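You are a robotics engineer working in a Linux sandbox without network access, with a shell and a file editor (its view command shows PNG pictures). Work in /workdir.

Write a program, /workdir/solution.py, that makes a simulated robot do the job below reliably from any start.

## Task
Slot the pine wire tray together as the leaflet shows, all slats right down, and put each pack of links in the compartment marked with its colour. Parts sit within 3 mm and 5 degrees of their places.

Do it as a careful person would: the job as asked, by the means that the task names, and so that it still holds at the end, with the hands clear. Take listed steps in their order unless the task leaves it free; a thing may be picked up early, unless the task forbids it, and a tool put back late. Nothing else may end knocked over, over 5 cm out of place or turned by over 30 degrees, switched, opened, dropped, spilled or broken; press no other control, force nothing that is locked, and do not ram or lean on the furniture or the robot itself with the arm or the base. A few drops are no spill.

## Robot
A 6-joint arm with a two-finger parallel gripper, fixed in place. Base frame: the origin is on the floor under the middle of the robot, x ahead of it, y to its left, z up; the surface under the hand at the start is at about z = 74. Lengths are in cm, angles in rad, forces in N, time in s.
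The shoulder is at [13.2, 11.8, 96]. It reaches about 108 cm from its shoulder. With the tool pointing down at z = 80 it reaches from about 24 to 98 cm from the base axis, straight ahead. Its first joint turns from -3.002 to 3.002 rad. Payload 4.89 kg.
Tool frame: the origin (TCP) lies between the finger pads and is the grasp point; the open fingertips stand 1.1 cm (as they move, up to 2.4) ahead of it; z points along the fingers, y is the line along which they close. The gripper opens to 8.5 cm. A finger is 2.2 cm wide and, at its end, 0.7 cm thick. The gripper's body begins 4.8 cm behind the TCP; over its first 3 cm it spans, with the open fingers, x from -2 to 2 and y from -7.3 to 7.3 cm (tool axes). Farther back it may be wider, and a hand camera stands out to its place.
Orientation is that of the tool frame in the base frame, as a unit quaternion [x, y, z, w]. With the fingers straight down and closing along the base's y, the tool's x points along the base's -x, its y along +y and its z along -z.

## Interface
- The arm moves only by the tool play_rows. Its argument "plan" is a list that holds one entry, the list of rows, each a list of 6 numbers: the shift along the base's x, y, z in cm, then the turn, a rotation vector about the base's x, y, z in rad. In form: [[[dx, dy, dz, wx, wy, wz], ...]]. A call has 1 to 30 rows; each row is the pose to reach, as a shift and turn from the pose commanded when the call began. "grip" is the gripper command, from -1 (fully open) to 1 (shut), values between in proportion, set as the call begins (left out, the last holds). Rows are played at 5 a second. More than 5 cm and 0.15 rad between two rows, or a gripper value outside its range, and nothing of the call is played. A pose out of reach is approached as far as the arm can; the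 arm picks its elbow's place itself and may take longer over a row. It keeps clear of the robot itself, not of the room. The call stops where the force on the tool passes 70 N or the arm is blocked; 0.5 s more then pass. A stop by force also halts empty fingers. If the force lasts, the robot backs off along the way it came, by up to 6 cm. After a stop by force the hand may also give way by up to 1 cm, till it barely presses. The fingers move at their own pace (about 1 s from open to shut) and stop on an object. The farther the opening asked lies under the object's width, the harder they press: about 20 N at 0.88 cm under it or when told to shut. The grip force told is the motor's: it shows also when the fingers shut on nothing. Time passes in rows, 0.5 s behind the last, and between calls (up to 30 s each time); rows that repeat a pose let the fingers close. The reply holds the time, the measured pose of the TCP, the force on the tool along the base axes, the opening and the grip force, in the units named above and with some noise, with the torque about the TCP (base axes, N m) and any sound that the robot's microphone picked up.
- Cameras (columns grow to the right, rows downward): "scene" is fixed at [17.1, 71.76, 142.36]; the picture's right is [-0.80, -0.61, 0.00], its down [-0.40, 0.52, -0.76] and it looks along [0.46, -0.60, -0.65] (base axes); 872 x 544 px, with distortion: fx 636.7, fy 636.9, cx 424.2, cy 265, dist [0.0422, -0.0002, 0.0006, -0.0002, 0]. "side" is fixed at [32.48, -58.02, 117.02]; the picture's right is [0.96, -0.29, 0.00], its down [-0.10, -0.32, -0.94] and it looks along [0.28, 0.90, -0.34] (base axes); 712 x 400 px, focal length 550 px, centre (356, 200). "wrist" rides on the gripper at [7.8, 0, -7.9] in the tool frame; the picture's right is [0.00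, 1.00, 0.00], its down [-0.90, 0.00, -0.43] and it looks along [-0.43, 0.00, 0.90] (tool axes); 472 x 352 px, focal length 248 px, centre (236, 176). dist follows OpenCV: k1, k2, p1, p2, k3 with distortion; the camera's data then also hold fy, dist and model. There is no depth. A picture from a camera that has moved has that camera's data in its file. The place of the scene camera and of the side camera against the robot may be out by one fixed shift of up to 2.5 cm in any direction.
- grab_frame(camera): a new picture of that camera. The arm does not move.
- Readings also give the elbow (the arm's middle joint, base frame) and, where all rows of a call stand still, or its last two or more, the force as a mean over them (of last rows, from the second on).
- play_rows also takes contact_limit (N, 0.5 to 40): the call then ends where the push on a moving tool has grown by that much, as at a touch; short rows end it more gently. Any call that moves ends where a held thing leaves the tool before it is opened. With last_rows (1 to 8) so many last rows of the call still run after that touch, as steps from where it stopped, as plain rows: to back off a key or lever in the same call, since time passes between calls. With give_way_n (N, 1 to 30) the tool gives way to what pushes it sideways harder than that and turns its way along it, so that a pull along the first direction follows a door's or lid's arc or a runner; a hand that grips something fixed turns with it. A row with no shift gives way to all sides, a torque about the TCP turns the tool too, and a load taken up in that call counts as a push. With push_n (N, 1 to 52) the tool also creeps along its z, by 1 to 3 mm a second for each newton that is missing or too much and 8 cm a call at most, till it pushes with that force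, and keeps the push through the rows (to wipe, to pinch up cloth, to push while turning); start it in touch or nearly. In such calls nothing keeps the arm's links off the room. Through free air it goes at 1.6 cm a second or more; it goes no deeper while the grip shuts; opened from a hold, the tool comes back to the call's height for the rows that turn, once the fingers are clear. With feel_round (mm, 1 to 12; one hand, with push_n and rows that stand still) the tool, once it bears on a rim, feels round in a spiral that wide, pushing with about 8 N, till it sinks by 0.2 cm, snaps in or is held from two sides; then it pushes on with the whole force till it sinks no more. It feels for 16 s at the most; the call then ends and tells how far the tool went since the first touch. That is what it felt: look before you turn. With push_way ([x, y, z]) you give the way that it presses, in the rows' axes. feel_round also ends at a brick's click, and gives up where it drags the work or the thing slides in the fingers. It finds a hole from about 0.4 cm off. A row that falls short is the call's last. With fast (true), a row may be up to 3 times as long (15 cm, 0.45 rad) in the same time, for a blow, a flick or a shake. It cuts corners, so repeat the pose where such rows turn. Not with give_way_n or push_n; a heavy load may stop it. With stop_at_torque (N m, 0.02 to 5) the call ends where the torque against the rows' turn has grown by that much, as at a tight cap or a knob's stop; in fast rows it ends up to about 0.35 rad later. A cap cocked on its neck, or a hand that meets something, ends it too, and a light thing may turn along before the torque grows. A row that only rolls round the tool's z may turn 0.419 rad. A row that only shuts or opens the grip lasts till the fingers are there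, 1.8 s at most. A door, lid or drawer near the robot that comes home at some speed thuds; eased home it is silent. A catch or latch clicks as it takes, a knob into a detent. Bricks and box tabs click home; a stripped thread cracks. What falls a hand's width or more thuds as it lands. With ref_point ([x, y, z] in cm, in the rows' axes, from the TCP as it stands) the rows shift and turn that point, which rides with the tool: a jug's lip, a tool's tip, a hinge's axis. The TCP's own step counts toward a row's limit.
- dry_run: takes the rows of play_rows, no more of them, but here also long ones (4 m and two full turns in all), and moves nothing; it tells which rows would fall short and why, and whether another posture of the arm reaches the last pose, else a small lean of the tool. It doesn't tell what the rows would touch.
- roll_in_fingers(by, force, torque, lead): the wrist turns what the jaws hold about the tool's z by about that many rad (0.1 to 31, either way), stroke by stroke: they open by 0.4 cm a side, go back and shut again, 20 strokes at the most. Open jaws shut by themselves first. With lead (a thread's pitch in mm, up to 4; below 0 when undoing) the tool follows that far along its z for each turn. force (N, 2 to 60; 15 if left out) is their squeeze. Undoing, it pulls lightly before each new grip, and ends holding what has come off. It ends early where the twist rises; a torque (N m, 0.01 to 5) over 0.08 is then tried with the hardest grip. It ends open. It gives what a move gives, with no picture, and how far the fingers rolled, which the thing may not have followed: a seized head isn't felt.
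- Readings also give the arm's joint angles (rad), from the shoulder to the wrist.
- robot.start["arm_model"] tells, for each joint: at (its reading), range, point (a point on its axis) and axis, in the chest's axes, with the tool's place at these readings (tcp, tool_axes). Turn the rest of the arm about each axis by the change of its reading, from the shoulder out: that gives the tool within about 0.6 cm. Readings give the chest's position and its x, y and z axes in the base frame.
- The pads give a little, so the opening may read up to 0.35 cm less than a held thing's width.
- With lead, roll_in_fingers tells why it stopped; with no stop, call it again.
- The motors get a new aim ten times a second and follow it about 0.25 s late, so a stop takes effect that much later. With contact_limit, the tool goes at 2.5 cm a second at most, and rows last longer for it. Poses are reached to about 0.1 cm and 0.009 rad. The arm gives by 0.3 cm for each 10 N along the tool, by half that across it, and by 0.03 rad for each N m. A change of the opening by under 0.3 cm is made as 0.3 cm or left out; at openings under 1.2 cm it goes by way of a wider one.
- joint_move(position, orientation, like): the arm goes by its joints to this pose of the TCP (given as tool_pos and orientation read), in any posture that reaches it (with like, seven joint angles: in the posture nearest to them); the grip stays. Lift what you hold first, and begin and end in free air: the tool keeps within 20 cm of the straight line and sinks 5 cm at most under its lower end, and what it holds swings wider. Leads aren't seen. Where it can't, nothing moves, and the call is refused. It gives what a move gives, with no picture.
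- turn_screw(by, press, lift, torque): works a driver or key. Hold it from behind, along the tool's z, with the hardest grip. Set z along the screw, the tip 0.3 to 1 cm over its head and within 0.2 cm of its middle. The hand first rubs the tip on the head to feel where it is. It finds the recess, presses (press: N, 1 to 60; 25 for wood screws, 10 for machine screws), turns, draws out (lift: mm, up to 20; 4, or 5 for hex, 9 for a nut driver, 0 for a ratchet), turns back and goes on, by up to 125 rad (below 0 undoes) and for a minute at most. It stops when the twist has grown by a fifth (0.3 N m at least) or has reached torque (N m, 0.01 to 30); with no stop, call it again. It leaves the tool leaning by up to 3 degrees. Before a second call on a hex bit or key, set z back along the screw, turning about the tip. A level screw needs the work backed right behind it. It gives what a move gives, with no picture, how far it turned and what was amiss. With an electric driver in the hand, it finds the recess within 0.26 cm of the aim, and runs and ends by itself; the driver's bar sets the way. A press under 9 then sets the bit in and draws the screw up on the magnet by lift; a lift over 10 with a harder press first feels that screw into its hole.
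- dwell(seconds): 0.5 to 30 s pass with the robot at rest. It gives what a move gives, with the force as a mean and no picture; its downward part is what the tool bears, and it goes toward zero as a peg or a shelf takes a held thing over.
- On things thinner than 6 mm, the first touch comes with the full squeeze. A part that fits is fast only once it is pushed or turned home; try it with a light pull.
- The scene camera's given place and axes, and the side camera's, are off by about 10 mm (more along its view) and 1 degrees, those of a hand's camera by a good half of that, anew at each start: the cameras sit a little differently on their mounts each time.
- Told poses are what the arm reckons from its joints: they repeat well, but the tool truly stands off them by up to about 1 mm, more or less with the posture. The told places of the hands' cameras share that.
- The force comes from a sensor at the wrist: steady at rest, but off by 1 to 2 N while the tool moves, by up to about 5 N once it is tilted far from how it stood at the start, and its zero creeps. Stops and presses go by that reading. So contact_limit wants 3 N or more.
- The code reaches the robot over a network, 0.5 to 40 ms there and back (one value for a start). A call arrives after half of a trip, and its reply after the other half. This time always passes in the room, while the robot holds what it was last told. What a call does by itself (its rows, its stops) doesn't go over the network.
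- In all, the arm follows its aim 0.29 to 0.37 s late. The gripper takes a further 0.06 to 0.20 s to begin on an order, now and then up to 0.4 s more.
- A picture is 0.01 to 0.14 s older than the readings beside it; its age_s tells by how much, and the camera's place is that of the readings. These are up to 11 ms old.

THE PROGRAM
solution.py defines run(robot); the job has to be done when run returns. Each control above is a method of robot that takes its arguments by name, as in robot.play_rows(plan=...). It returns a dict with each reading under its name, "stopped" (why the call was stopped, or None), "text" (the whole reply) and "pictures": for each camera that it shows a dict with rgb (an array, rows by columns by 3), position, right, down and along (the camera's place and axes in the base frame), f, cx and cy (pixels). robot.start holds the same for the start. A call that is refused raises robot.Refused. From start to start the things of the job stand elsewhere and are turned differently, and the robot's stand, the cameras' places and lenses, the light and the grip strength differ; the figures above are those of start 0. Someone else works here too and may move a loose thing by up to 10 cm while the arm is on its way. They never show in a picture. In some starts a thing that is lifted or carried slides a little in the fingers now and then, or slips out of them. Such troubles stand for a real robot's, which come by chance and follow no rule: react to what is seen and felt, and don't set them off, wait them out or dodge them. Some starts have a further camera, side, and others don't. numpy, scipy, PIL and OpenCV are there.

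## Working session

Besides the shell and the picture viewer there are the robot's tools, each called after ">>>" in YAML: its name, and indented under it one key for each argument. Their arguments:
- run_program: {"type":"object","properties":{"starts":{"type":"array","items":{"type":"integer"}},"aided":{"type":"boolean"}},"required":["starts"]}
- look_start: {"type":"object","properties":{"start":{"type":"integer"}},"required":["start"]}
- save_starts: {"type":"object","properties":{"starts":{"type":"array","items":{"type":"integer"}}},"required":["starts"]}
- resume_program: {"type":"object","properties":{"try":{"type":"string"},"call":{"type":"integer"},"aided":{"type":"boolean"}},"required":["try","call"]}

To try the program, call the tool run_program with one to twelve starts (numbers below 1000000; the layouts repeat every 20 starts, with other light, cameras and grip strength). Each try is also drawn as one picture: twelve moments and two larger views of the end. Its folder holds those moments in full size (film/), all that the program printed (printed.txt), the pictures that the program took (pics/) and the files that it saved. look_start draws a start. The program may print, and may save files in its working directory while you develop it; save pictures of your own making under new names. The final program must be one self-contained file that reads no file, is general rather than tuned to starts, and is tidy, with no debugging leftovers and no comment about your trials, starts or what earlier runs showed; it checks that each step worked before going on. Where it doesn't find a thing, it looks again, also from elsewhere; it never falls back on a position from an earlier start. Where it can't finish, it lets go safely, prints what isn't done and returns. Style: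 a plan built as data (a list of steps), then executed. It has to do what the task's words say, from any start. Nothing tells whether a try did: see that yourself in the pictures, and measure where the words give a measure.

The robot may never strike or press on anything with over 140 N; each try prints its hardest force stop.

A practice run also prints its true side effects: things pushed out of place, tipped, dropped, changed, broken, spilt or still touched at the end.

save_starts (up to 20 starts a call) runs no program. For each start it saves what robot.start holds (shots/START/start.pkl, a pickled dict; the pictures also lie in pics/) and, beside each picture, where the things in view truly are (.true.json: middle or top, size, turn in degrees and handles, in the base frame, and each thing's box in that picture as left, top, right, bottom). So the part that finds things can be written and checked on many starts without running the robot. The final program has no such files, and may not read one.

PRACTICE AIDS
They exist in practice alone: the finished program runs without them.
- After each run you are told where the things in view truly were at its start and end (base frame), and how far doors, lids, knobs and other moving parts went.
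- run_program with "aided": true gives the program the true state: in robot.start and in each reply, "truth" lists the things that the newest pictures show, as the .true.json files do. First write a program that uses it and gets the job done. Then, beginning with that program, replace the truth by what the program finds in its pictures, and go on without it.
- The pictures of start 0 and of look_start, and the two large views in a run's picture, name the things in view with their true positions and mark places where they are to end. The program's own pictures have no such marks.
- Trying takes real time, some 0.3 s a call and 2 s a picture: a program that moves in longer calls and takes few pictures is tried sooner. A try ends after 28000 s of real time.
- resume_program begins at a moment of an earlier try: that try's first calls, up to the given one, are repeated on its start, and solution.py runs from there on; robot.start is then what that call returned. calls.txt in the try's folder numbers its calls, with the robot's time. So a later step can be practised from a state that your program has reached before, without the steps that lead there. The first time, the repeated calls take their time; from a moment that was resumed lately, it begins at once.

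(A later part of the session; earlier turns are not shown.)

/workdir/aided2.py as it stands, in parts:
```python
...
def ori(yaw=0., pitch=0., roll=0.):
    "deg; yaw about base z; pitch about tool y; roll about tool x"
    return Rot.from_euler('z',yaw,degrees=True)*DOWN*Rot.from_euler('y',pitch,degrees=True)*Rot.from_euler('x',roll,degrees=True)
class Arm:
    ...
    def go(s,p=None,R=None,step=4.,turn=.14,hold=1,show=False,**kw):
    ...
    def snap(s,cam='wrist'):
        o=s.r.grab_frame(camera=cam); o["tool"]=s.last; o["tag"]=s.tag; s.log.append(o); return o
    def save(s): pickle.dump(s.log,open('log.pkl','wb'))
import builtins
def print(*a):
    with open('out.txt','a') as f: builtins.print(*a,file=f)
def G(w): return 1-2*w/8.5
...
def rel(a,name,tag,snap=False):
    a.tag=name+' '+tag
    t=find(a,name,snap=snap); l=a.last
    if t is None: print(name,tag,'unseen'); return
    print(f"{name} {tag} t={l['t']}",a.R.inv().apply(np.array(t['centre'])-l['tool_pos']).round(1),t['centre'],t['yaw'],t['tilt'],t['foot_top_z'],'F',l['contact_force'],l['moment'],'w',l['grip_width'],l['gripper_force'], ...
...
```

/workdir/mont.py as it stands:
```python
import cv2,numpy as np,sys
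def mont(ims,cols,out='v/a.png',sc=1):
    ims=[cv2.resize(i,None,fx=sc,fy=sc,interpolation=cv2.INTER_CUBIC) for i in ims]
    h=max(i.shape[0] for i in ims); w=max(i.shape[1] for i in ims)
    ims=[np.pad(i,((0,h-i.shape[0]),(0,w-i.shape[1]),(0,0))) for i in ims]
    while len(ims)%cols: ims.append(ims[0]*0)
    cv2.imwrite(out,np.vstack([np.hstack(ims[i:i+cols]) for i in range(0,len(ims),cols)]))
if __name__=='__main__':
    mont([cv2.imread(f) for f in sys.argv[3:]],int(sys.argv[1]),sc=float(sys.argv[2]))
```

>>> run_program:
  starts: [6,7,9,10,11,14,15,19]
  aided: true

```text
start 6: the program ran to its end; ended at 365 s after 219 calls; force stops 0; side effects: none; picture: runs/006_start6/film.png
truly, at the start (base frame, cm): long notched slat middle [69.5, 31.0, 77.9], turned 0.0 degrees; long notched slat middle [69.5, 35.5, 77.9], turned 0.0 degrees; long notched slat middle [69.5, 40.0, 77.9], turned 0.0 degrees; short notched slat middle [69.5, -7.0, 77.5], turned -90.0 degrees; short notched slat middle [69.5, -11.0, 77.5], turned -90.0 degrees; short notched slat middle [69.5, -15.0, 77.5], turned -90.0 degrees; short notched slat middle [69.5, -19.0, 77.5], turned -90.0 degrees; red link pack middle [57.5, 8.5, 76.1], turned 0.0 degrees; blue link pack middle [56.3, 27.0, 76.1], turned 13.0 degrees; black link pack middle [50.4, 11.1, 75.1], turned -90.0 degrees; green link pack middle [50.7, -1.0, 75.1], turned -71.0 degrees; white link pack middle [50.7, 18.3, 75.6], turned 3.0 degrees; yellow link pack middle [57.5, 3.5, 76.1], turned 0.0 degrees
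truly, at the end (base frame, cm): long notched slat middle [80.6, 11.1, 78.5], turned 90.0 degrees; long notched slat middle [73.0, 11.1, 78.5], turned 90.0 degrees; long notched slat middle [65.4, 11.1, 78.5], turned 90.0 degrees; short notched slat middle [73.0, 22.5, 78.9], turned -90.0 degrees; short notched slat middle [73.0, -0.3, 78.9], turned -90.0 degrees; short notched slat middle [73.0, 14.9, 78.9], turned -90.0 degrees; short notched slat middle [73.0, 7.3, 78.9], turned -90.0 degrees; red link pack middle [76.8, 18.6, 77.5], turned 89.0 degrees; blue link pack middle [76.7, 11.1, 77.5], turned 89.0 degrees; black link pack middle [76.6, 3.5, 77.5], turned -88.0 degrees; green link pack middle [50.7, -1.0, 75.1], turned -71.0 degrees; white link pack middle [69.2, 11.2, 77.5], turned 90.0 degrees; yellow link pack middle [69.3, 3.5, 77.5], turned 90.0 degrees; grooved pine floor middle [73.0, 11.0, 75.7], turned -90.0 degrees; tray kit board middle [69.5, 11.0, 75.3], turned -90.0 degrees; wire tray leaflet middle [102.4, -1.4, 87.3], turned -96.0 degrees

start 7: the program ran to its end; ended at 374 s after 231 calls; force stops 0; side effects: none; picture: runs/006_start7/film.png
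truly, at the start (base frame, cm): long notched slat middle [69.5, 46.0, 77.9], turned 0.0 degrees; long notched slat middle [69.5, 50.5, 77.9], turned 0.0 degrees; long notched slat middle [69.5, 55.0, 77.9], turned 0.0 degrees; short notched slat middle [69.5, 8.0, 77.5], turned -90.0 degrees; short notched slat middle [69.5, 4.0, 77.5], turned -90.0 degrees; short notched slat middle [69.5, 0.0, 77.5], turned -90.0 degrees; short notched slat middle [69.5, -4.0, 77.5], turned -90.0 degrees; red link pack middle [57.5, 23.5, 76.1], turned 0.0 degrees; blue link pack middle [51.3, 40.5, 75.7], turned -151.0 degrees; black link pack middle [57.5, 28.5, 76.1], turned 0.0 degrees; green link pack middle [52.3, 14.0, 75.9], turned -163.0 degrees; white link pack middle [57.5, 33.5, 76.1], turned 0.0 degrees; yellow link pack middle [50.0, 20.1, 75.1], turned 89.0 degrees; white face plate middle [79.0, -44.5, 75.7], turned -90.0 degrees
truly, at the end (base frame, cm): long notched slat middle [80.6, 26.0, 78.5], turned 90.0 degrees; long notched slat middle [73.0, 26.0, 78.5], turned 90.0 degrees; long notched slat middle [65.4, 26.0, 78.5], turned 90.0 degrees; short notched slat middle [73.0, 37.4, 78.9], turned -90.0 degrees; short notched slat middle [73.0, 14.6, 78.9], turned -90.0 degrees; short notched slat middle [73.0, 29.7, 78.9], turned -90.0 degrees; short notched slat middle [73.0, 22.2, 78.9], turned -90.0 degrees; red link pack middle [76.8, 33.6, 77.5], turned 90.0 degrees; blue link pack middle [77.0, 26.2, 77.5], turned -92.0 degrees; black link pack middle [76.7, 18.3, 77.5], turned 91.0 degrees; green link pack middle [69.2, 33.7, 77.5], turned -90.0 degrees; white link pack middle [69.1, 25.9, 77.5], turned 89.0 degrees; yellow link pack middle [69.2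, 18.3, 77.5], turned 90.0 degrees; grooved pine floor middle [73.0, 26.0, 75.7], turned -90.0 degrees; tray kit board middle [69.5, 26.0, 75.3], turned -90.0 degrees; wire tray leaflet middle [101.3, 10.5, 87.3], turned -81.0 degrees

start 9: the program ran to its end; ended at 353 s after 219 calls; force stops 0; side effects: none; picture: runs/006_start9/film.png
truly, at the start (base frame, cm): long notched slat middle [69.5, 36.0, 77.9], turned 0.0 degrees; long notched slat middle [69.5, 40.5, 77.9], turned 0.0 degrees; long notched slat middle [69.5, 45.0, 77.9], turned 0.0 degrees; short notched slat middle [69.5, -2.0, 77.5], turned -90.0 degrees; short notched slat middle [69.5, -6.0, 77.5], turned -90.0 degrees; short notched slat middle [69.5, -10.0, 77.5], turned -90.0 degrees; short notched slat middle [69.5, -14.0, 77.5], turned -90.0 degrees; red link pack middle [57.5, 13.5, 76.1], turned 0.0 degrees; blue link pack middle [50.8, 28.8, 75.1], turned -75.0 degrees; black link pack middle [57.5, 18.5, 76.1], turned 0.0 degrees; green link pack middle [57.5, 3.5, 76.1], turned 0.0 degrees; white link pack middle [57.5, 23.5, 76.1], turned 0.0 degrees; yellow link pack middle [57.5, 8.5, 76.1], turned 0.0 degrees
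truly, at the end (base frame, cm): long notched slat middle [80.6, 16.0, 78.5], turned 90.0 degrees; long notched slat middle [73.0, 16.0, 78.5], turned 90.0 degrees; long notched slat middle [65.4, 16.0, 78.5], turned 90.0 degrees; short notched slat middle [73.0, 27.4, 78.9], turned -90.0 degrees; short notched slat middle [73.0, 4.6, 78.9], turned -90.0 degrees; short notched slat middle [73.0, 19.8, 78.9], turned -90.0 degrees; short notched slat middle [73.0, 12.2, 78.9], turned -90.0 degrees; red link pack middle [76.8, 23.6, 77.5], turned 90.0 degrees; blue link pack middle [50.8, 28.8, 75.1], turned -75.0 degrees; black link pack middle [76.8, 8.4, 77.5], turned 91.0 degrees; green link pack middle [69.2, 23.7, 77.5], turned 90.0 degrees; white link pack middle [69.1, 16.0, 77.5], turned 88.0 degrees; yellow link pack middle [69.3, 8.4, 77.5], turned 90.0 degrees; grooved pine floor middle [73.0, 16.0, 75.7], turned -90.0 degrees; tray kit board middle [69.5, 16.0, 75.3], turned -90.0 degrees

start 10: the program ran to its end; ended at 360 s after 227 calls; force stops 0; side effects: none; picture: runs/006_start10/film.png
truly, at the start (base frame, cm): long notched slat middle [69.5, 41.0, 77.9], turned 0.0 degrees; long notched slat middle [69.5, 45.5, 77.9], turned 0.0 degrees; long notched slat middle [69.5, 50.0, 77.9], turned 0.0 degrees; short notched slat middle [69.5, 3.0, 77.5], turned -90.0 degrees; short notched slat middle [69.5, -1.0, 77.5], turned -90.0 degrees; short notched slat middle [69.5, -5.0, 77.5], turned -90.0 degrees; short notched slat middle [69.5, -9.0, 77.5], turned -90.0 degrees; red link pack middle [57.5, 18.5, 76.1], turned 0.0 degrees; blue link pack middle [50.2, 36.0, 75.1], turned -86.0 degrees; black link pack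 middle [57.5, 23.5, 76.1], turned 0.0 degrees; green link pack middle [56.0, 7.0, 76.1], turned -19.0 degrees; white link pack middle [53.8, 28.8, 76.1], turned -27.0 degrees; yellow link pack middle [57.5, 13.5, 76.1], turned 0.0 degrees
truly, at the end (base frame, cm): long notched slat middle [85.3, 17.2, 78.5], turned 89.0 degrees; long notched slat middle [77.8, 17.2, 79.9], turned 89.0 degrees; long notched slat middle [75.5, 21.8, 76.7], turned 80.0 degrees; short notched slat middle [65.4, 24.7, 76.2], turned 179.0 degrees; short notched slat middle [77.7, 5.8, 80.0], turned -90.0 degrees; short notched slat middle [77.9, 21.0, 80.3], turned -90.0 degrees; short notched slat middle [77.8, 13.4, 80.2], turned -90.0 degrees; red link pack middle [81.1, 25.0, 77.5], turned 88.0 degrees; blue link pack middle [81.2, 17.3, 77.5], turned -89.0 degrees; black link pack middle [75.9, 17.5, 78.1], turned 89.0 degrees; green link pack middle [73.6, 24.9, 78.1], turned -90.0 degrees; white link pack middle [73.2, 17.3, 78.1], turned -93.0 degrees; yellow link pack middle [73.5, 9.8, 78.1], turned 90.0 degrees; tray kit board middle [69.5, 21.0, 75.3], turned -90.0 degrees; grooved pine floor middle [77.5, 17.3, 75.7], turned -91.0 degrees

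start 11: the program ran to its end; ended at 354 s after 219 calls; force stops 0; side effects: none; picture: runs/006_start11/film.png
truly, at the start (base frame, cm): long notched slat middle [69.5, 36.0, 77.9], turned 0.0 degrees; long notched slat middle [69.5, 40.5, 77.9], turned 0.0 degrees; long notched slat middle [69.5, 45.0, 77.9], turned 0.0 degrees; short notched slat middle [69.5, -2.0, 77.5], turned -90.0 degrees; short notched slat middle [69.5, -6.0, 77.5], turned -90.0 degrees; short notched slat middle [69.5, -10.0, 77.5], turned -90.0 degrees; short notched slat middle [69.5, -14.0, 77.5], turned -90.0 degrees; red link pack middle [51.5, 15.4, 75.1], turned -95.0 degrees; blue link pack middle [59.3, 28.5, 76.1], turned -4.0 degrees; black link pack middle [57.5, 18.5, 76.1], turned 0.0 degrees; green link pack middle [57.5, 3.5, 76.1], turned 0.0 degrees; white link pack middle [57.5, 23.5, 76.1], turned 0.0 degrees; yellow link pack middle [57.5, 8.5, 76.1], turned 0.0 degrees; tray kit board middle [69.5, 16.0, 75.3], turned -90.0 degrees; grooved pine floor middle [73.0, 16.0, 75.7], turned -90.0 degrees
truly, at the end (base frame, cm): long notched slat middle [80.6, 16.0, 78.5], turned 90.0 degrees; long notched slat middle [73.0, 16.0, 78.5], turned 90.0 degrees; long notched slat middle [65.4, 16.0, 78.5], turned 90.0 degrees; short notched slat middle [73.0, 27.4, 78.9], turned -90.0 degrees; short notched slat middle [73.0, 4.6, 78.9], turned -90.0 degrees; short notched slat middle [73.0, 19.8, 78.9], turned -90.0 degrees; short notched slat middle [73.0, 12.2, 78.9], turned -90.0 degrees; red link pack middle [51.5, 15.4, 75.1], turned -95.0 degrees; blue link pack middle [76.9, 16.0, 77.5], turned -90.0 degrees; black link pack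 middle [76.9, 8.3, 77.5], turned 90.0 degrees; green link pack middle [69.2, 23.6, 77.5], turned 89.0 degrees; white link pack middle [69.2, 16.0, 77.5], turned 90.0 degrees; yellow link pack middle [69.3, 8.4, 77.5], turned 89.0 degrees; grooved pine floor middle [73.0, 16.0, 75.7], turned -90.0 degrees; tray kit board middle [69.5, 16.0, 75.3], turned -90.0 degrees

start 14: the program ran to its end; ended at 354 s after 219 calls; force stops 0; side effects: none; picture: runs/006_start14/film.png
truly, at the start (base frame, cm): long notched slat middle [69.5, 36.0, 77.9], turned 0.0 degrees; long notched slat middle [69.5, 40.5, 77.9], turned 0.0 degrees; long notched slat middle [69.5, 45.0, 77.9], turned 0.0 degrees; short notched slat middle [69.5, -2.0, 77.5], turned -90.0 degrees; short notched slat middle [69.5, -6.0, 77.5], turned -90.0 degrees; short notched slat middle [69.5, -10.0, 77.5], turned -90.0 degrees; short notched slat middle [69.5, -14.0, 77.5], turned -90.0 degrees; red link pack middle [50.7, 14.7, 75.1], turned -105.0 degrees; blue link pack middle [57.5, 28.5, 76.1], turned 0.0 degrees; black link pack middle [58.7, 17.4, 76.1], turned 155.0 degrees; green link pack middle [56.6, 2.3, 76.1], turned -120.0 degrees; white link pack middle [57.5, 23.5, 76.1], turned 0.0 degrees; yellow link pack middle [57.5, 8.5, 76.1], turned 0.0 degrees; tray kit board middle [69.5, 16.0, 75.3], turned -90.0 degrees; grooved pine floor middle [73.0, 16.0, 75.7], turned -90.0 degrees
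truly, at the end (base frame, cm): long notched slat middle [80.6, 16.1, 78.5], turned 90.0 degrees; long notched slat middle [73.0, 16.1, 78.5], turned 90.0 degrees; long notched slat middle [65.4, 16.1, 78.5], turned 90.0 degrees; short notched slat middle [73.0, 27.5, 78.9], turned -90.0 degrees; short notched slat middle [73.0, 4.7, 78.9], turned -90.0 degrees; short notched slat middle [73.0, 19.9, 78.9], turned -90.0 degrees; short notched slat middle [73.0, 12.3, 78.9], turned -90.0 degrees; red link pack middle [50.7, 14.7, 75.1], turned -105.0 degrees; blue link pack middle [76.8, 16.3, 77.5], turned 90.0 degrees; black link pack middle [76.8, 8.6, 77.5], turned 91.0 degrees; green link pack middle [69.3, 23.8, 77.5], turned -88.0 degrees; white link pack middle [69.3, 16.2, 77.5], turned 90.0 degrees; yellow link pack middle [69.3, 8.6, 77.5], turned 91.0 degrees; grooved pine floor middle [73.0, 16.1, 75.7], turned -90.0 degrees; tray kit board middle [69.5, 16.0, 75.3], turned -90.0 degrees; wire tray leaflet middle [100.3, 8.2, 87.3], turned -90.0 degrees

start 15: the program ran to its end; ended at 356 s after 219 calls; force stops 0; side effects: none; picture: runs/006_start15/film.png
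truly, at the start (base frame, cm): long notched slat middle [64.5, 31.0, 77.9], turned 0.0 degrees; long notched slat middle [64.5, 35.5, 77.9], turned 0.0 degrees; long notched slat middle [64.5, 40.0, 77.9], turned 0.0 degrees; short notched slat middle [64.5, -7.0, 77.5], turned -90.0 degrees; short notched slat middle [64.5, -11.0, 77.5], turned -90.0 degrees; short notched slat middle [64.5, -15.0, 77.5], turned -90.0 degrees; short notched slat middle [64.5, -19.0, 77.5], turned -90.0 degrees; red link pack middle [52.5, 8.5, 76.1], turned 0.0 degrees; blue link pack middle [46.4, 26.4, 75.7], turned 45.0 degrees; black link pack middle [52.5, 13.5, 76.1], turned 0.0 degrees; green link pack middle [52.5, -1.5, 76.1], turned 0.0 degrees; white link pack middle [45.8, 18.2, 75.1], turned 107.0 degrees; yellow link pack middle [52.5, 3.5, 76.1], turned 0.0 degrees
truly, at the end (base frame, cm): long notched slat middle [75.6, 11.0, 78.5], turned 90.0 degrees; long notched slat middle [68.0, 11.0, 78.5], turned 90.0 degrees; long notched slat middle [60.4, 11.0, 78.5], turned 90.0 degrees; short notched slat middle [68.1, 22.4, 78.9], turned -90.0 degrees; short notched slat middle [68.0, -0.4, 78.9], turned -90.0 degrees; short notched slat middle [68.0, 14.8, 78.9], turned -90.0 degrees; short notched slat middle [68.0, 7.2, 78.9], turned -90.0 degrees; red link pack middle [71.8, 18.6, 77.5], turned 90.0 degrees; blue link pack middle [72.2, 11.1, 77.5], turned 89.0 degrees; black link pack middle [71.8, 3.4, 77.5], turned 91.0 degrees; green link pack middle [64.2, 18.6, 77.5], turned 89.0 degrees; white link pack middle [45.8, 18.2, 75.1], turned 107.0 degrees; yellow link pack middle [64.3, 3.4, 77.5], turned 91.0 degrees; grooved pine floor middle [68.0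, 11.0, 75.7], turned -90.0 degrees; tray kit board middle [64.5, 11.0, 75.3], turned -90.0 degrees; wire tray leaflet middle [95.2, -4.3, 87.3], turned -84.0 degrees

start 19: the program ran to its end; ended at 373 s after 231 calls; force stops 0; side effects: none; picture: runs/006_start19/film.png
truly, at the start (base frame, cm): long notched slat middle [64.5, 36.0, 77.9], turned 0.0 degrees; long notched slat middle [64.5, 40.5, 77.9], turned 0.0 degrees; long notched slat middle [64.5, 45.0, 77.9], turned 0.0 degrees; short notched slat middle [64.5, -2.0, 77.5], turned -90.0 degrees; short notched slat middle [64.5, -6.0, 77.5], turned -90.0 degrees; short notched slat middle [64.5, -10.0, 77.5], turned -90.0 degrees; short notched slat middle [64.5, -14.0, 77.5], turned -90.0 degrees; red link pack middle [52.5, 13.5, 76.1], turned 0.0 degrees; blue link pack middle [51.2, 28.0, 76.1], turned 107.0 degrees; black link pack middle [46.8, 19.2, 75.8], turned -143.0 degrees; green link pack middle [52.7, 2.5, 76.1], turned -12.0 degrees; white link pack middle [45.0, 26.4, 75.1], turned 80.0 degrees; yellow link pack middle [52.5, 8.5, 76.1], turned 0.0 degrees; tray kit board middle [64.5, 16.0, 75.3], turned -90.0 degrees; grooved pine floor middle [68.0, 16.0, 75.7], turned -90.0 degrees
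truly, at the end (base frame, cm): long notched slat middle [75.6, 16.0, 78.5], turned 90.0 degrees; long notched slat middle [68.0, 16.0, 78.5], turned 90.0 degrees; long notched slat middle [60.4, 16.0, 78.5], turned 90.0 degrees; short notched slat middle [68.0, 27.4, 78.9], turned -90.0 degrees; short notched slat middle [68.0, 4.6, 78.9], turned -90.0 degrees; short notched slat middle [68.0, 19.8, 78.9], turned -90.0 degrees; short notched slat middle [68.0, 12.2, 78.9], turned -90.0 degrees; red link pack middle [71.8, 23.5, 77.5], turned 90.0 degrees; blue link pack middle [71.9, 16.0, 77.5], turned 92.0 degrees; black link pack middle [72.2, 8.4, 77.5], turned -91.0 degrees; green link pack middle [64.2, 23.6, 77.5], turned -91.0 degrees; white link pack middle [64.3, 16.0, 77.5], turned 90.0 degrees; yellow link pack middle [64.2, 8.4, 77.5], turned 90.0 degrees; grooved pine floor middle [68.0, 16.0, 75.7], turned -90.0 degrees; tray kit board middle [64.5, 16.0, 75.3], turned -90.0 degrees; wire tray leaflet middle [97.9, 3.1, 87.3], turned -81.0 degrees
```

```bash
cd /workdir; grep -H "MOVED\|LOST" runs/006*/out.txt | cut -c1-170; grep -h "floor" runs/006_start10/out.txt | head -3; python3 - <<'E'
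import pickle,glob,re,numpy as np
L=pickle.load(open('runs/006_start10/log.pkl','rb'))
for o in L[:24]:
    print(o['tag'],o['tool']['t'],o['tool']['tool_pos'],[(t['centre'],t['yaw']) for t in o['truth'] if 'floor' in t['name']])
for f in sorted(glob.glob('runs/00[56]*/out.txt')+glob.glob('runs/005*/printed.txt')):
    g=None
    for l in open(f):
        m=re.match(r'(\w+) (\w+) t=\S+ \[([^\]]*)\] \[[^\]]*\] (\S+) (\S+)',l)
        if not m: continue
        v=np.array(m[3].split(),float)
        if m[2]=='grip': g=v;t=int(m[5])
        elif m[2] in('lift','over','hover') and (np.abs(v-g).max()>.25 or abs(int(m[5])-t)>1): print(f,g,l[:160].strip())
E
```

```text
runs/006_start10/out.txt:long LOST t=90.4 [-4.7 -0.7  9.5] [66.1, 25.7, 79.3] 76.0 0 [76.4, 82.2] F [-0.2, -0.1, -0.6] [0.02, 0.0, 0.01] w 0.0 30.5 []
floor [73.0, 21.0, 75.7] -90.0
floor [73.0, 21.0, 75.7] -90.0
floor [77.4, 17.3, 75.7] -91.0
floor 2.7 [63.52, 20.95, 100.02] [([73.0, 21.0, 75.7], -90.0)]
cal 4.7 [69.02, 21.0, 88.38] [([73.0, 21.0, 75.7], -90.0)]
cal 7.8 [70.05, 19.01, 88.39] [([73.0, 21.0, 75.7], -90.0)]
cal 10.2 [73.01, 21.0, 92.36] [([73.0, 21.0, 75.7], -90.0)]
cal 13.7 [73.02, 20.97, 92.39] [([73.0, 21.0, 75.7], -90.0)]
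cal 15.9 [69.99, 23.01, 88.36] [([73.0, 21.0, 75.7], -90.0)]
rack 18.8 [66.49, -3.02, 99.97] [([73.0, 21.0, 75.7], -90.0)]
rack 22.2 [66.5, 45.02, 99.97] [([73.0, 21.0, 75.7], -90.0)]
long above 23.9 [69.51, 41.0, 91.76] [([73.0, 21.0, 75.7], -90.0)]
long grip 31.3 [69.5, 40.97, 79.84] [([73.0, 21.0, 75.7], -90.0)]
long over 37.1 [80.61, 21.02, 88.76] [([73.0, 21.0, 75.7], -90.0)]
long over 41.2 [80.57, 21.0, 81.59] [([73.0, 21.0, 75.7], -90.0)]
long hover 41.2 [80.57, 21.0, 81.59] [([73.0, 21.0, 75.7], -90.0)]
long above 50.7 [69.52, 45.54, 91.78] [([73.0, 21.0, 75.7], -90.0)]
long grip 57.9 [69.48, 45.49, 79.78] [([73.0, 21.0, 75.7], -90.0)]
long over 63.7 [73.01, 20.98, 88.76] [([73.0, 21.0, 75.7], -90.0)]
long over 67.8 [73.03, 20.97, 81.57] [([73.0, 21.0, 75.7], -90.0)]
long hover 67.8 [73.03, 20.97, 81.57] [([73.0, 21.0, 75.7], -90.0)]
long above 77.5 [69.49, 50.02, 91.81] [([73.0, 21.0, 75.7], -90.0)]
long grip 84.8 [69.49, 50.01, 79.79] [([73.0, 21.0, 75.7], -90.0)]
long over 90.4 [65.43, 21.02, 88.79] [([73.0, 21.0, 75.7], -90.0)]
long over 90.4 [65.43, 21.02, 88.79] [([73.0, 21.0, 75.7], -90.0)]
long LOST 90.4 [65.43, 21.02, 88.79] [([73.0, 21.0, 75.7], -90.0)]
short above 94.1 [69.5, 2.95, 91.26] [([73.0, 21.0, 75.7], -90.0)]
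runs/005_start1/printed.txt [-2.9 -4.6  1.8] green lift t=214.1 [-2.9 -4.6 10.9] [60.3, 3.9, 76.1] -5.0 0 [75.0, 77.2] F [0.3, 0.1, -1.4] [0.0, 0.06, 0.03] w 0.0 20.5 []
runs/005_start1/printed.txt [-2.9 -4.6  1.8] green over t=217.8 [24.7  8.9 10.9] [60.3, 3.9, 76.1] -5.0 0 [75.0, 77.2] F [0.0, 0.4, -1.4] [-0.05, 0.0, 0.03] w 0.0 21.0 []
runs/005_start3/printed.txt [ 0.1 -3.   3.4] white lift t=207.0 [ 0.  -3.  10.9] [57.4, 25.5, 76.1] 10.0 0 [75.0, 77.2] F [-0.2, 0.0, -0.6] [0.01, -0.01, 0.0] w 0.0 18.1 []
runs/005_start3/printed.txt [ 0.1 -3.   3.4] white over t=210.7 [-4.5 11.7 10.9] [57.4, 25.5, 76.1] 10.0 0 [75.0, 77.2] F [-1.0, 0.8, -0.4] [-0.11, -0.13, 0.0] w 0.0 18.8 []
runs/006_start10/out.txt [-0.  -0.   1.9] long over t=90.4 [-4.7 -0.7  9.5] [66.1, 25.7, 79.3] 76.0 0 [76.4, 82.2] F [-0.2, -0.1, -0.6] [0.02, 0.0, 0.01] w 0.0 30.5 []
runs/006_start10/out.txt [-0.1  0.1  1.7] black over t=205.0 [-0.1 -0.1  1.6] [76.7, 14.0, 85.9] 91.0 5 [84.5, 87.3] F [-5.2, 13.4, 10.1] [0.32, -0.1, 0.02] w 2.56 41.8 []
runs/006_start14/out.txt [-0.   0.1  1.9] long over t=63.6 [-0.3  0.   1.9] [72.9, 16.3, 86.9] 90.0 0 [84.0, 89.9] F [-0.2, 0.0, -0.4] [0.03, -0.02, 0.01] w 0.6 38.2 []
runs/006_start14/out.txt [-0.   0.1  1.9] long hover t=67.5 [-0.3  0.   1.9] [73.0, 16.3, 79.7] 90.0 0 [76.8, 82.6] F [0.1, -0.3, 0.0] [0.05, 0.02, 0.02] w 0.6 37.8 []
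runs/006_start15/out.txt [0.  0.  1.8] black over t=221.8 [ 0.1 -0.   1.8] [71.8, 3.4, 85.2] 90.0 8 [83.9, 86.5] F [1.0, 0.4, -1.1] [-0.07, 0.14, 0.0] w 2.52 34.0 []
runs/006_start19/out.txt [0.  0.  1.7] black over t=218.2 [0.1 0.  1.8] [71.8, 8.3, 85.2] -90.0 20 [83.1, 87.3] F [-0.6, 0.4, 0.8] [-0.07, -0.08, 0.0] w 2.48 38.9 []
runs/006_start6/out.txt [-0.   0.   1.8] black over t=227.0 [ 0.  -0.   1.7] [76.8, 3.5, 85.3] -90.0 54 [83.6, 87.0] F [-0.5, 0.0, -1.2] [-0.01, -0.08, 0.01] w 2.56 40.0 []
```

```bash
cd /workdir; grep -h "^long" runs/006_start10/out.txt | tail -6| cut -c1-170;grep -h "^long" runs/006_start14/out.txt | sed -n 8,14p| cut -c1-170; for s in 15 19; do grep -h "^black" runs/006_start$s/out.txt | tail -7| cut -c1-170; done;  grep -h "^blue" runs/006_start15/out.txt | tail -7| cut -c1-170; python3 - <<'E'
import pickle
from mont import *
L=pickle.load(open('runs/006_start10/log.pkl','rb'))
print(L[20]['tool']['text'][-400:], L[20]['tool']['stopped'])
f=lambda o:list(o['pictures'].values())[0]['rgb'][...,::-1]
ims=[f(L[19]),f(L[20]),f(L[21])[100:452,200:672]]
L=pickle.load(open('runs/006_start14/log.pkl','rb'))
ims+=[f(L[14]),f(L[15]),f(L[17])]
ims+=[f(o) for o in L if o['tag'] in('short grip','short hover')][2:6][:3]
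ims+=[f(o) for o in L if o['tag'] in('black look1','black look2','black down','black grip','black over','black out','white over')]
mont(ims[:16],4)
E
```

```text
long out t=74.0 [-0.  -0.  10.9] [73.0, 21.0, 78.5] 90.0 0 [75.6, 81.4] F [-0.7, 0.0, -0.5] [0.02, -0.08, 0.0] w 1.59 0.1 []
long above t=77.5 [-0.  -0.  13.9] [69.5, 50.0, 77.9] 0.0 0 [75.0, 80.8] F [-0.3, -0.3, -1.0] [0.05, -0.05, -0.01] w 8.53 0.0 []
long grip t=84.8 [-0.  -0.   1.9] [69.5, 50.0, 77.9] 0.0 0 [75.0, 80.8] F [-0.4, -0.2, -0.2] [0.02, -0.07, -0.01] w 0.6 40.5 []
long lift t=87.0 [-0.  -0.   1.9] [69.5, 50.0, 86.9] 0.0 0 [83.9, 89.8] F [-0.6, -0.5, -1.4] [0.08, -0.07, -0.01] w 0.6 40.9 []
long over t=90.4 [-4.7 -0.7  9.5] [66.1, 25.7, 79.3] 76.0 0 [76.4, 82.2] F [-0.2, -0.1, -0.6] [0.02, 0.0, 0.01] w 0.0 30.5 []
long LOST t=90.4 [-4.7 -0.7  9.5] [66.1, 25.7, 79.3] 76.0 0 [76.4, 82.2] F [-0.2, -0.1, -0.6] [0.02, 0.0, 0.01] w 0.0 30.5 []
long above t=50.5 [-0.1 -0.  13.9] [69.5, 40.5, 77.9] 0.0 0 [75.0, 80.8] F [0.1, -0.1, -0.3] [0.03, 0.0, 0.01] w 8.51 0.0 []
long grip t=57.7 [-0.   0.1  1.9] [69.5, 40.6, 77.9] 0.0 0 [75.0, 80.8] F [0.5, -2.5, -0.1] [-0.05, 0.12, 0.04] w 0.6 38.7 []
long lift t=59.7 [-0.   0.1  1.9] [69.5, 40.6, 86.9] 0.0 0 [84.0, 89.8] F [-0.5, 0.3, -0.5] [-0.02, -0.08, 0.0] w 0.6 38.9 []
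long over t=63.6 [-0.3  0.   1.9] [72.9, 16.3, 86.9] 90.0 0 [84.0, 89.9] F [-0.2, 0.0, -0.4] [0.03, -0.02, 0.01] w 0.6 38.2 []
long hover t=67.5 [-0.3  0.   1.9] [73.0, 16.3, 79.7] 90.0 0 [76.8, 82.6] F [0.1, -0.3, 0.0] [0.05, 0.02, 0.02] w 0.6 37.8 []
long in t=69.7 [-0.2  0.   1.9] [73.0, 16.2, 78.9] 90.0 2 [75.6, 82.2] F [0.1, -0.7, 0.2] [0.04, -0.04, 0.0] w 0.6 39.0 []
long out t=73.0 [-0.1  0.  10.4] [73.0, 16.2, 78.9] 90.0 2 [75.6, 82.2] F [-0.2, -0.4, -0.4] [0.07, -0.03, -0.01] w 1.61 0.1 []
black down t=213.6 [0.  0.  1.8] [52.5, 13.5, 76.1] 0.0 0 [75.0, 77.2] F [0.4, 0.1, -0.5] [-0.04, 0.06, 0.01] w 3.52 0.1 []
black grip t=215.9 [0.  0.  1.8] [52.5, 13.5, 76.1] 0.0 0 [75.0, 77.2] F [0.5, 0.2, -0.3] [-0.03, 0.08, 0.01] w 2.55 33.6 []
black lift t=218.2 [-0.  -0.   1.8] [52.5, 13.5, 85.3] 0.0 0 [84.1, 86.4] F [0.7, 0.2, -0.8] [-0.04, 0.1, 0.0] w 2.55 33.3 []
black over t=221.8 [ 0.1 -0.   1.8] [71.8, 3.4, 85.2] 90.0 8 [83.9, 86.5] F [1.0, 0.4, -1.1] [-0.07, 0.14, 0.0] w 2.52 34.0 []
black in t=225.9 [ 0.  -0.   1.8] [71.8, 3.4, 78.0] 90.0 12 [76.7, 79.4] F [0.3, 0.7, -1.0] [-0.11, 0.03, 0.01] w 2.52 33.9 []
black open t=227.8 [ 0.  -0.   2.3] [71.8, 3.4, 77.5] 91.0 0 [76.4, 78.6] F [0.4, 0.4, -0.4] [-0.06, 0.06, 0.01] w 3.15 0.1 []
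black out t=229.8 [ 0.  -0.  11.3] [71.8, 3.4, 77.5] 91.0 0 [76.4, 78.6] F [0.5, -0.4, -1.0] [0.03, 0.08, -0.01] w 3.15 0.0 []
black down t=210.7 [0.  0.  1.7] [46.8, 19.2, 75.8] -143.0 17 [73.8, 77.8] F [0.0, 0.0, 0.5] [0.0, -0.01, 0.02] w 3.52 0.1 []
black grip t=212.9 [0.  0.  1.7] [46.8, 19.2, 75.8] -143.0 18 [73.8, 77.8] F [-0.9, 0.0, 1.2] [0.02, -0.04, 0.03] w 2.52 38.7 []
black lift t=215.1 [ 0.  -0.   1.7] [46.8, 19.2, 85.3] -143.0 18 [83.3, 87.3] F [0.4, -0.5, 0.0] [0.07, 0.04, -0.02] w 2.52 38.6 []
black over t=218.2 [0.1 0.  1.8] [71.8, 8.3, 85.2] -90.0 20 [83.1, 87.3] F [-0.6, 0.4, 0.8] [-0.07, -0.08, 0.0] w 2.48 38.9 []
black in t=222.2 [0.  0.  1.8] [71.8, 8.3, 78.2] -90.0 19 [76.2, 80.3] F [-1.5, 1.0, 5.4] [-0.15, -0.03, -0.01] w 2.48 39.0 []
black open t=224.5 [-0.1 -0.4  2.5] [72.2, 8.4, 77.5] -91.0 0 [76.4, 78.6] F [-0.1, 0.1, 1.1] [0.0, -0.02, 0.02] w 3.16 0.2 []
black out t=226.5 [-0.1 -0.4 11.3] [72.2, 8.4, 77.5] -91.0 0 [76.4, 78.6] F [-0.5, -0.6, 0.3] [0.08, -0.08, -0.01] w 3.16 0.1 []
blue down t=337.5 [0.  0.  1.8] [46.4, 26.4, 75.7] 45.0 16 [73.8, 77.6] F [0.3, 1.3, -0.6] [-0.2, 0.05, 0.01] w 3.55 0.1 []
blue grip t=339.7 [0.  0.  1.8] [46.4, 26.4, 75.7] 45.0 17 [73.8, 77.6] F [0.7, 0.8, 0.7] [-0.17, 0.16, 0.01] w 2.52 33.8 []
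blue lift t=342.0 [-0.  -0.   1.8] [46.4, 26.4, 85.3] 45.0 17 [83.4, 87.2] F [0.5, 0.4, -2.1] [-0.09, 0.08, 0.0] w 2.52 33.5 []
blue over t=345.3 [ 0.  -0.   1.8] [71.8, 10.9, 85.2] 90.0 17 [83.3, 87.1] F [0.7, 0.5, -0.6] [-0.1, 0.1, 0.01] w 2.52 34.1 []
blue in t=349.2 [0.  0.  1.8] [71.8, 11.0, 78.1] 90.0 17 [76.2, 80.0] F [0.7, 1.0, 0.7] [-0.17, 0.08, 0.01] w 2.52 34.0 []
blue open t=351.1 [-0.1 -0.4  2.4] [72.2, 11.1, 77.5] 89.0 0 [76.4, 78.6] F [0.4, 1.1, 0.7] [-0.18, 0.06, 0.01] w 3.15 0.1 []
blue out t=353.1 [-0.1 -0.4 11.2] [72.2, 11.1, 77.5] 89.0 0 [76.4, 78.6] F [0.4, 0.8, -1.1] [-0.14, 0.06, 0.0] w 3.15 0.0 []
ent: [0.02, 0.0, 0.01]
grip_width: 0.0
gripper_force: 30.5
joint angles: [0.126, 0.456, 0.0, 1.686, 2.136, 1.569, -1.443]
elbow: [24.51, 2.99, 134.21]
joints allow a turn about the tool's z of: [4.363, -1.571]
chest position: [-0.0, 0.0, 96.01]
chest axes: [[1.0, 0.0, 0.0], [0.0, 1.0, 0.0], [0.0, 0.0, 1.0]]
stopped in row 15: the held thing left the tool; the commanded pose is now the measured one stopped in row 15: the held thing left the tool; the commanded pose is now the measured one
```

View /workdir/v/a.png

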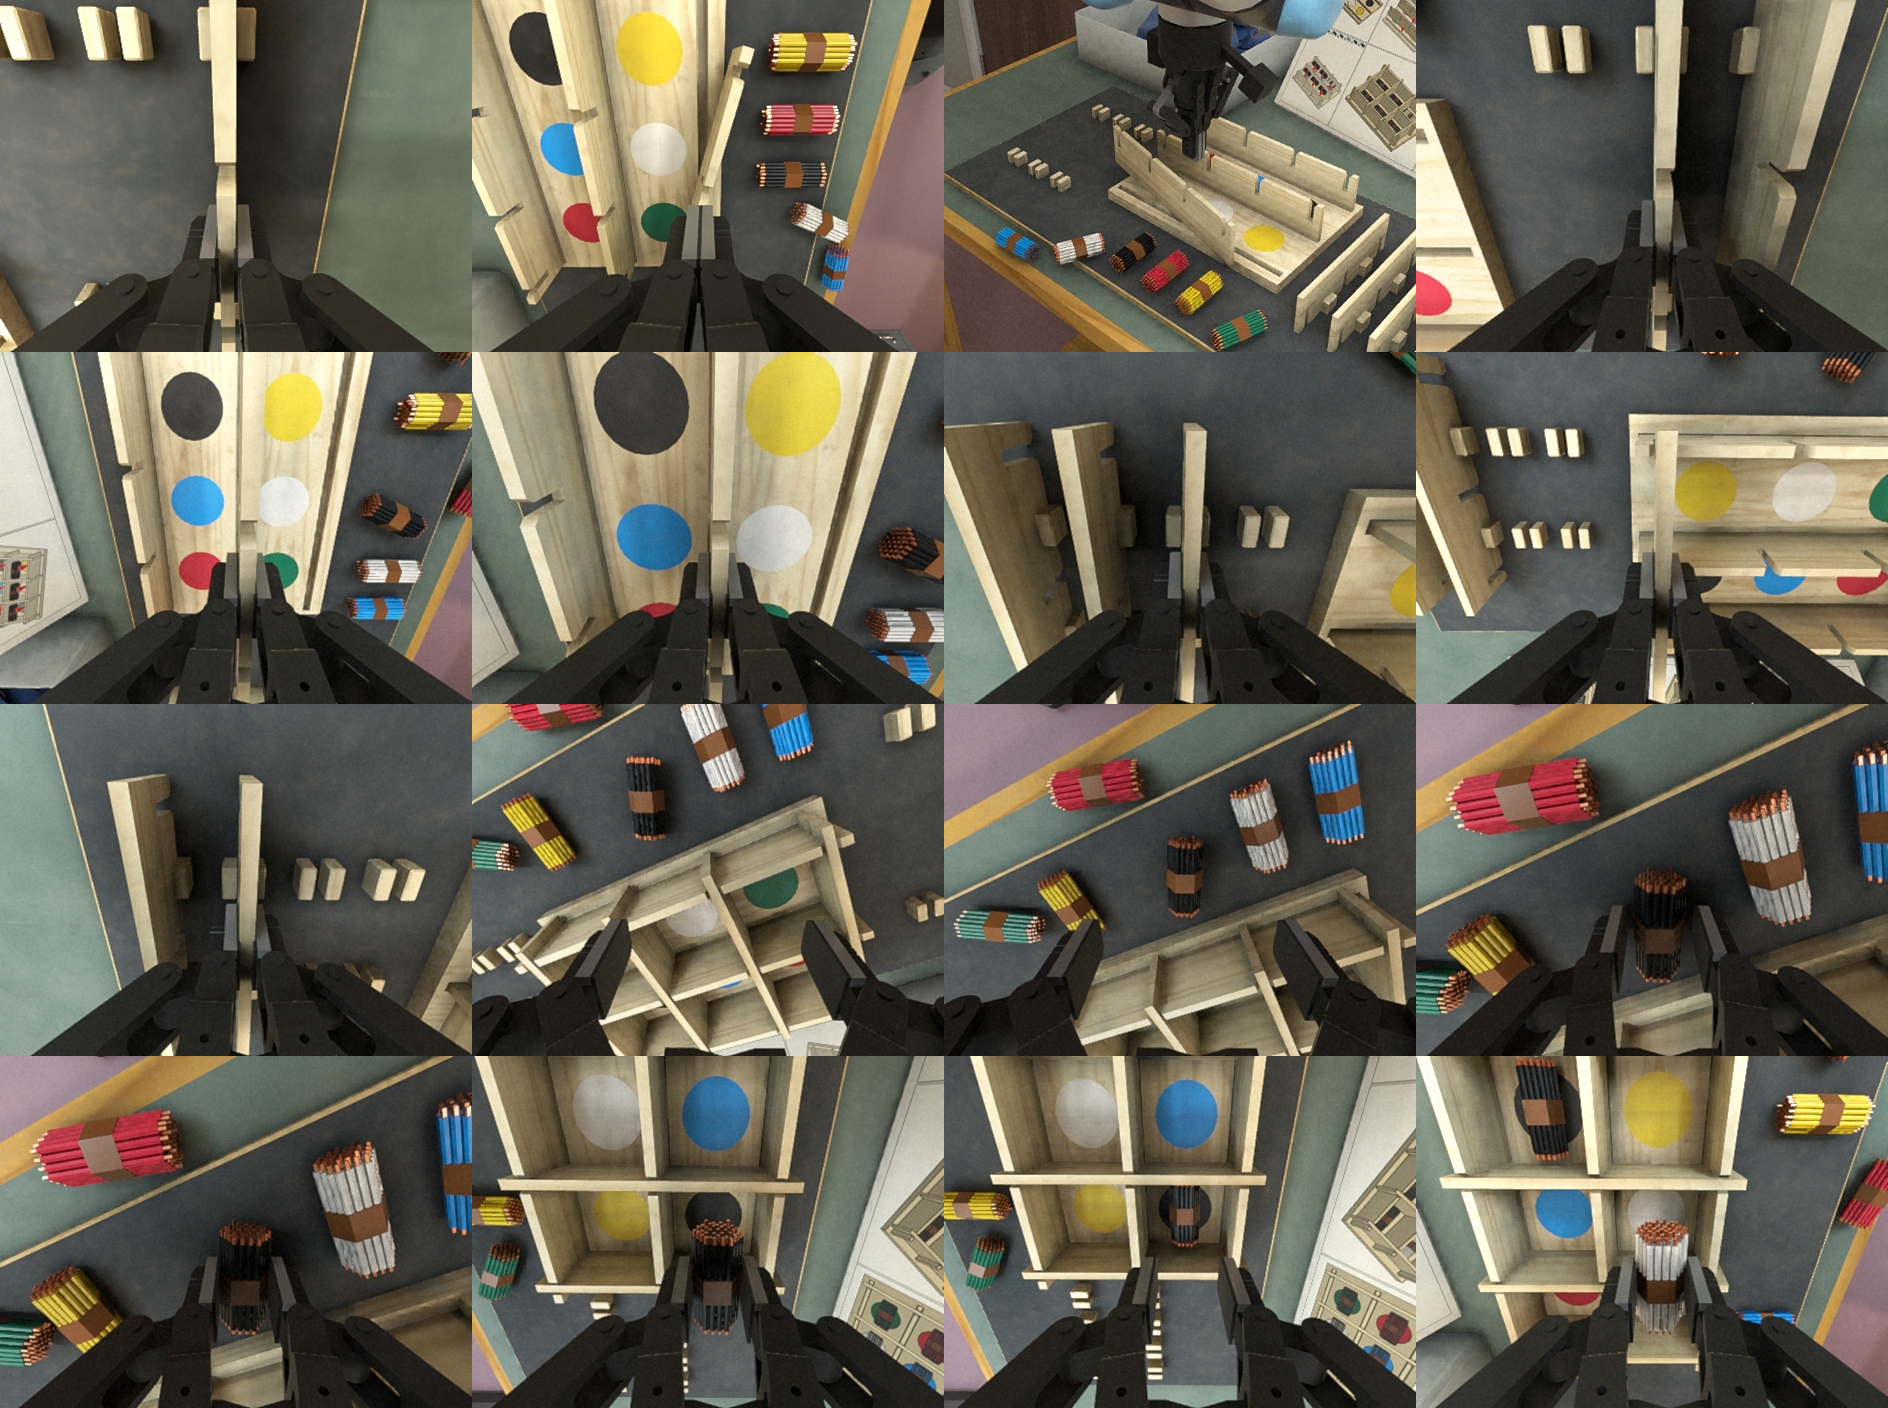

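```bash
cd /workdir; sed -n '1,/^def job/p' aided2.py | sed "s/^import builtins/import builtins as _b/; s/^def print(\*a):/def fprint(*a):/" > exp_head.py; cat exp_head.py > solution.py; cat >> solution.py <<'E'
    B=np.array([69.5,26,75.]); F=np.array([73,26,76.4])
    for p,R in [(B+[2,24.5,6],ori(0,20)),(B+[-4,24.5,4],ori(0,-25)),(B+[2,-24,6],ori(0,20)),(B+[0,20,12],ori(90,0))]:
        a.go([a.p[0],a.p[1],90]);a.go([p[0],p[1],90],R); a.go(p,R,hold=2); a.snap()
    a.go(B+[0,24.5,10],ori(0))
    for w in (0.6,2.6,5.8,8.5):
        a.go(B+[0,24.5,4],grip=G(w),hold=5)
        t=1.1+np.sqrt(5.75**2-(3.7-(8.54-w)/2)**2)-4.4
        for d in (.15,.4): a.go(B+[0,24.5,t-d],step=.3,hold=3); fprint(w,round(t,2),a.last['tool_pos'],a.last['contact_force'])
    a.go(B+[0,24.5,13],grip=G(3.3))
    for col,dx,dy in [('green',-1,1),('white',-1,0)]:
        q=F+[3.8*dx,7.6*dy,3.15]
        a.go(q+[0,0,8],ori(90),grip=G(3.3)); rel(a,col,'over',True)
        a.go(q,step=.5,hold=3); fprint(a.last['tool_pos'],a.last['contact_force'])
        a.go(grip=1 if dy else G(2.0),hold=5); rel(a,col,'grip'); fprint(a.last['tool_pos'],a.last['contact_force'])
        a.go(q+[0,0,8],step=1); rel(a,col,'lift')
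        p=B+[-12,dy*12,3.15]
        a.go(p+[0,0,9],ori(0));  rel(a,col,'moved'); a.go(p,step=1,hold=2); a.go(grip=G(3.3),hold=4); a.go(p+[0,0,10]); rel(a,col,'put')
E
```

```text
(no output)
```

>>> resume_program:
  try: "006_start7"
  call: 231
  aided: true

```text
start 7: the program crashed; ended at 405 s after 19 calls; force stops 0; side effects: tray kit is still touched; picture: runs/007_start7/film.png
truly, at the start (base frame, cm): long notched slat middle [69.5, 46.0, 77.9], turned 0.0 degrees; long notched slat middle [69.5, 50.5, 77.9], turned 0.0 degrees; long notched slat middle [69.5, 55.0, 77.9], turned 0.0 degrees; short notched slat middle [69.5, 8.0, 77.5], turned -90.0 degrees; short notched slat middle [69.5, 4.0, 77.5], turned -90.0 degrees; short notched slat middle [69.5, 0.0, 77.5], turned -90.0 degrees; short notched slat middle [69.5, -4.0, 77.5], turned -90.0 degrees; red link pack middle [57.5, 23.5, 76.1], turned 0.0 degrees; blue link pack middle [51.3, 40.5, 75.7], turned -151.0 degrees; black link pack middle [57.5, 28.5, 76.1], turned 0.0 degrees; green link pack middle [52.3, 14.0, 75.9], turned -163.0 degrees; white link pack middle [57.5, 33.5, 76.1], turned 0.0 degrees; yellow link pack middle [50.0, 20.1, 75.1], turned 89.0 degrees; white face plate middle [79.0, -44.5, 75.7], turned -90.0 degrees
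truly, at the end (base frame, cm): long notched slat middle [80.6, 26.0, 78.5], turned 90.0 degrees; long notched slat middle [73.0, 26.0, 78.5], turned 90.0 degrees; long notched slat middle [65.4, 26.0, 78.5], turned 90.0 degrees; short notched slat middle [73.0, 37.4, 78.9], turned -90.0 degrees; short notched slat middle [73.0, 14.6, 78.9], turned -90.0 degrees; short notched slat middle [73.0, 29.7, 78.9], turned -90.0 degrees; short notched slat middle [73.0, 22.2, 78.9], turned -90.0 degrees; red link pack middle [76.8, 33.6, 77.5], turned 90.0 degrees; blue link pack middle [77.0, 26.2, 77.5], turned -92.0 degrees; black link pack middle [76.7, 18.3, 77.5], turned 91.0 degrees; green link pack middle [69.2, 33.7, 77.5], turned -90.0 degrees; white link pack middle [69.1, 25.9, 77.5], turned 89.0 degrees; yellow link pack middle [69.2, 18.3, 77.5], turned 90.0 degrees; tray kit board middle [69.5, 26.0, 75.3], turned -90.0 degrees; grooved pine floor middle [73.0, 26.0, 75.7], turned -90.0 degrees; blue work t-shirt middle [102.3, 57.4, 79.0], its own corners (two of the hem, then the upper outer ends) [[112.2, 53.1, 74.6], [109.0, 55.0, 74.5], [112.0, 61.4, 77.4], [112.0, 60.0, 74.8]], the middle of its top edge [96.4, 59.6, 82.2], 12% lying open
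Traceback (most recent call last):
  File "solution.py", line 50, in run
    try: job(a,robot)
         ~~~^^^^^^^^^
  File "solution.py", line 60, in job
    for d in (.15,.4): a.go(B+[0,24.5,t-d],step=.3,hold=3); fprint(w,round(t,2),a.last['tool_pos'],a.last['contact_force'])
                                                            ~~~~~~^^^^^^^^^^^^^^^^^^^^^^^^^^^^^^^^^^^^^^^^^^^^^^^^^^^^^^^^^
  File "solution.py", line 34, in fprint
    with open('out.txt','a') as f: builtins.print(*a,file=f)
                                   ^^^^^^^^
NameError: name 'builtins' is not defined. Did you forget to import 'builtins'?
```

```bash
cd /workdir; R=$(ls -d runs/* | tail -1); cat $R/out.txt; python3 -c "
import pickle;from mont import *
L=pickle.load(open('$R/log.pkl','rb'))
ims=[list(o['pictures'].values())[0]['rgb'][...,::-1] for o in L]
mont(ims[:4],2,'v/a.png',1.5)"
```

```text
(no output)
```

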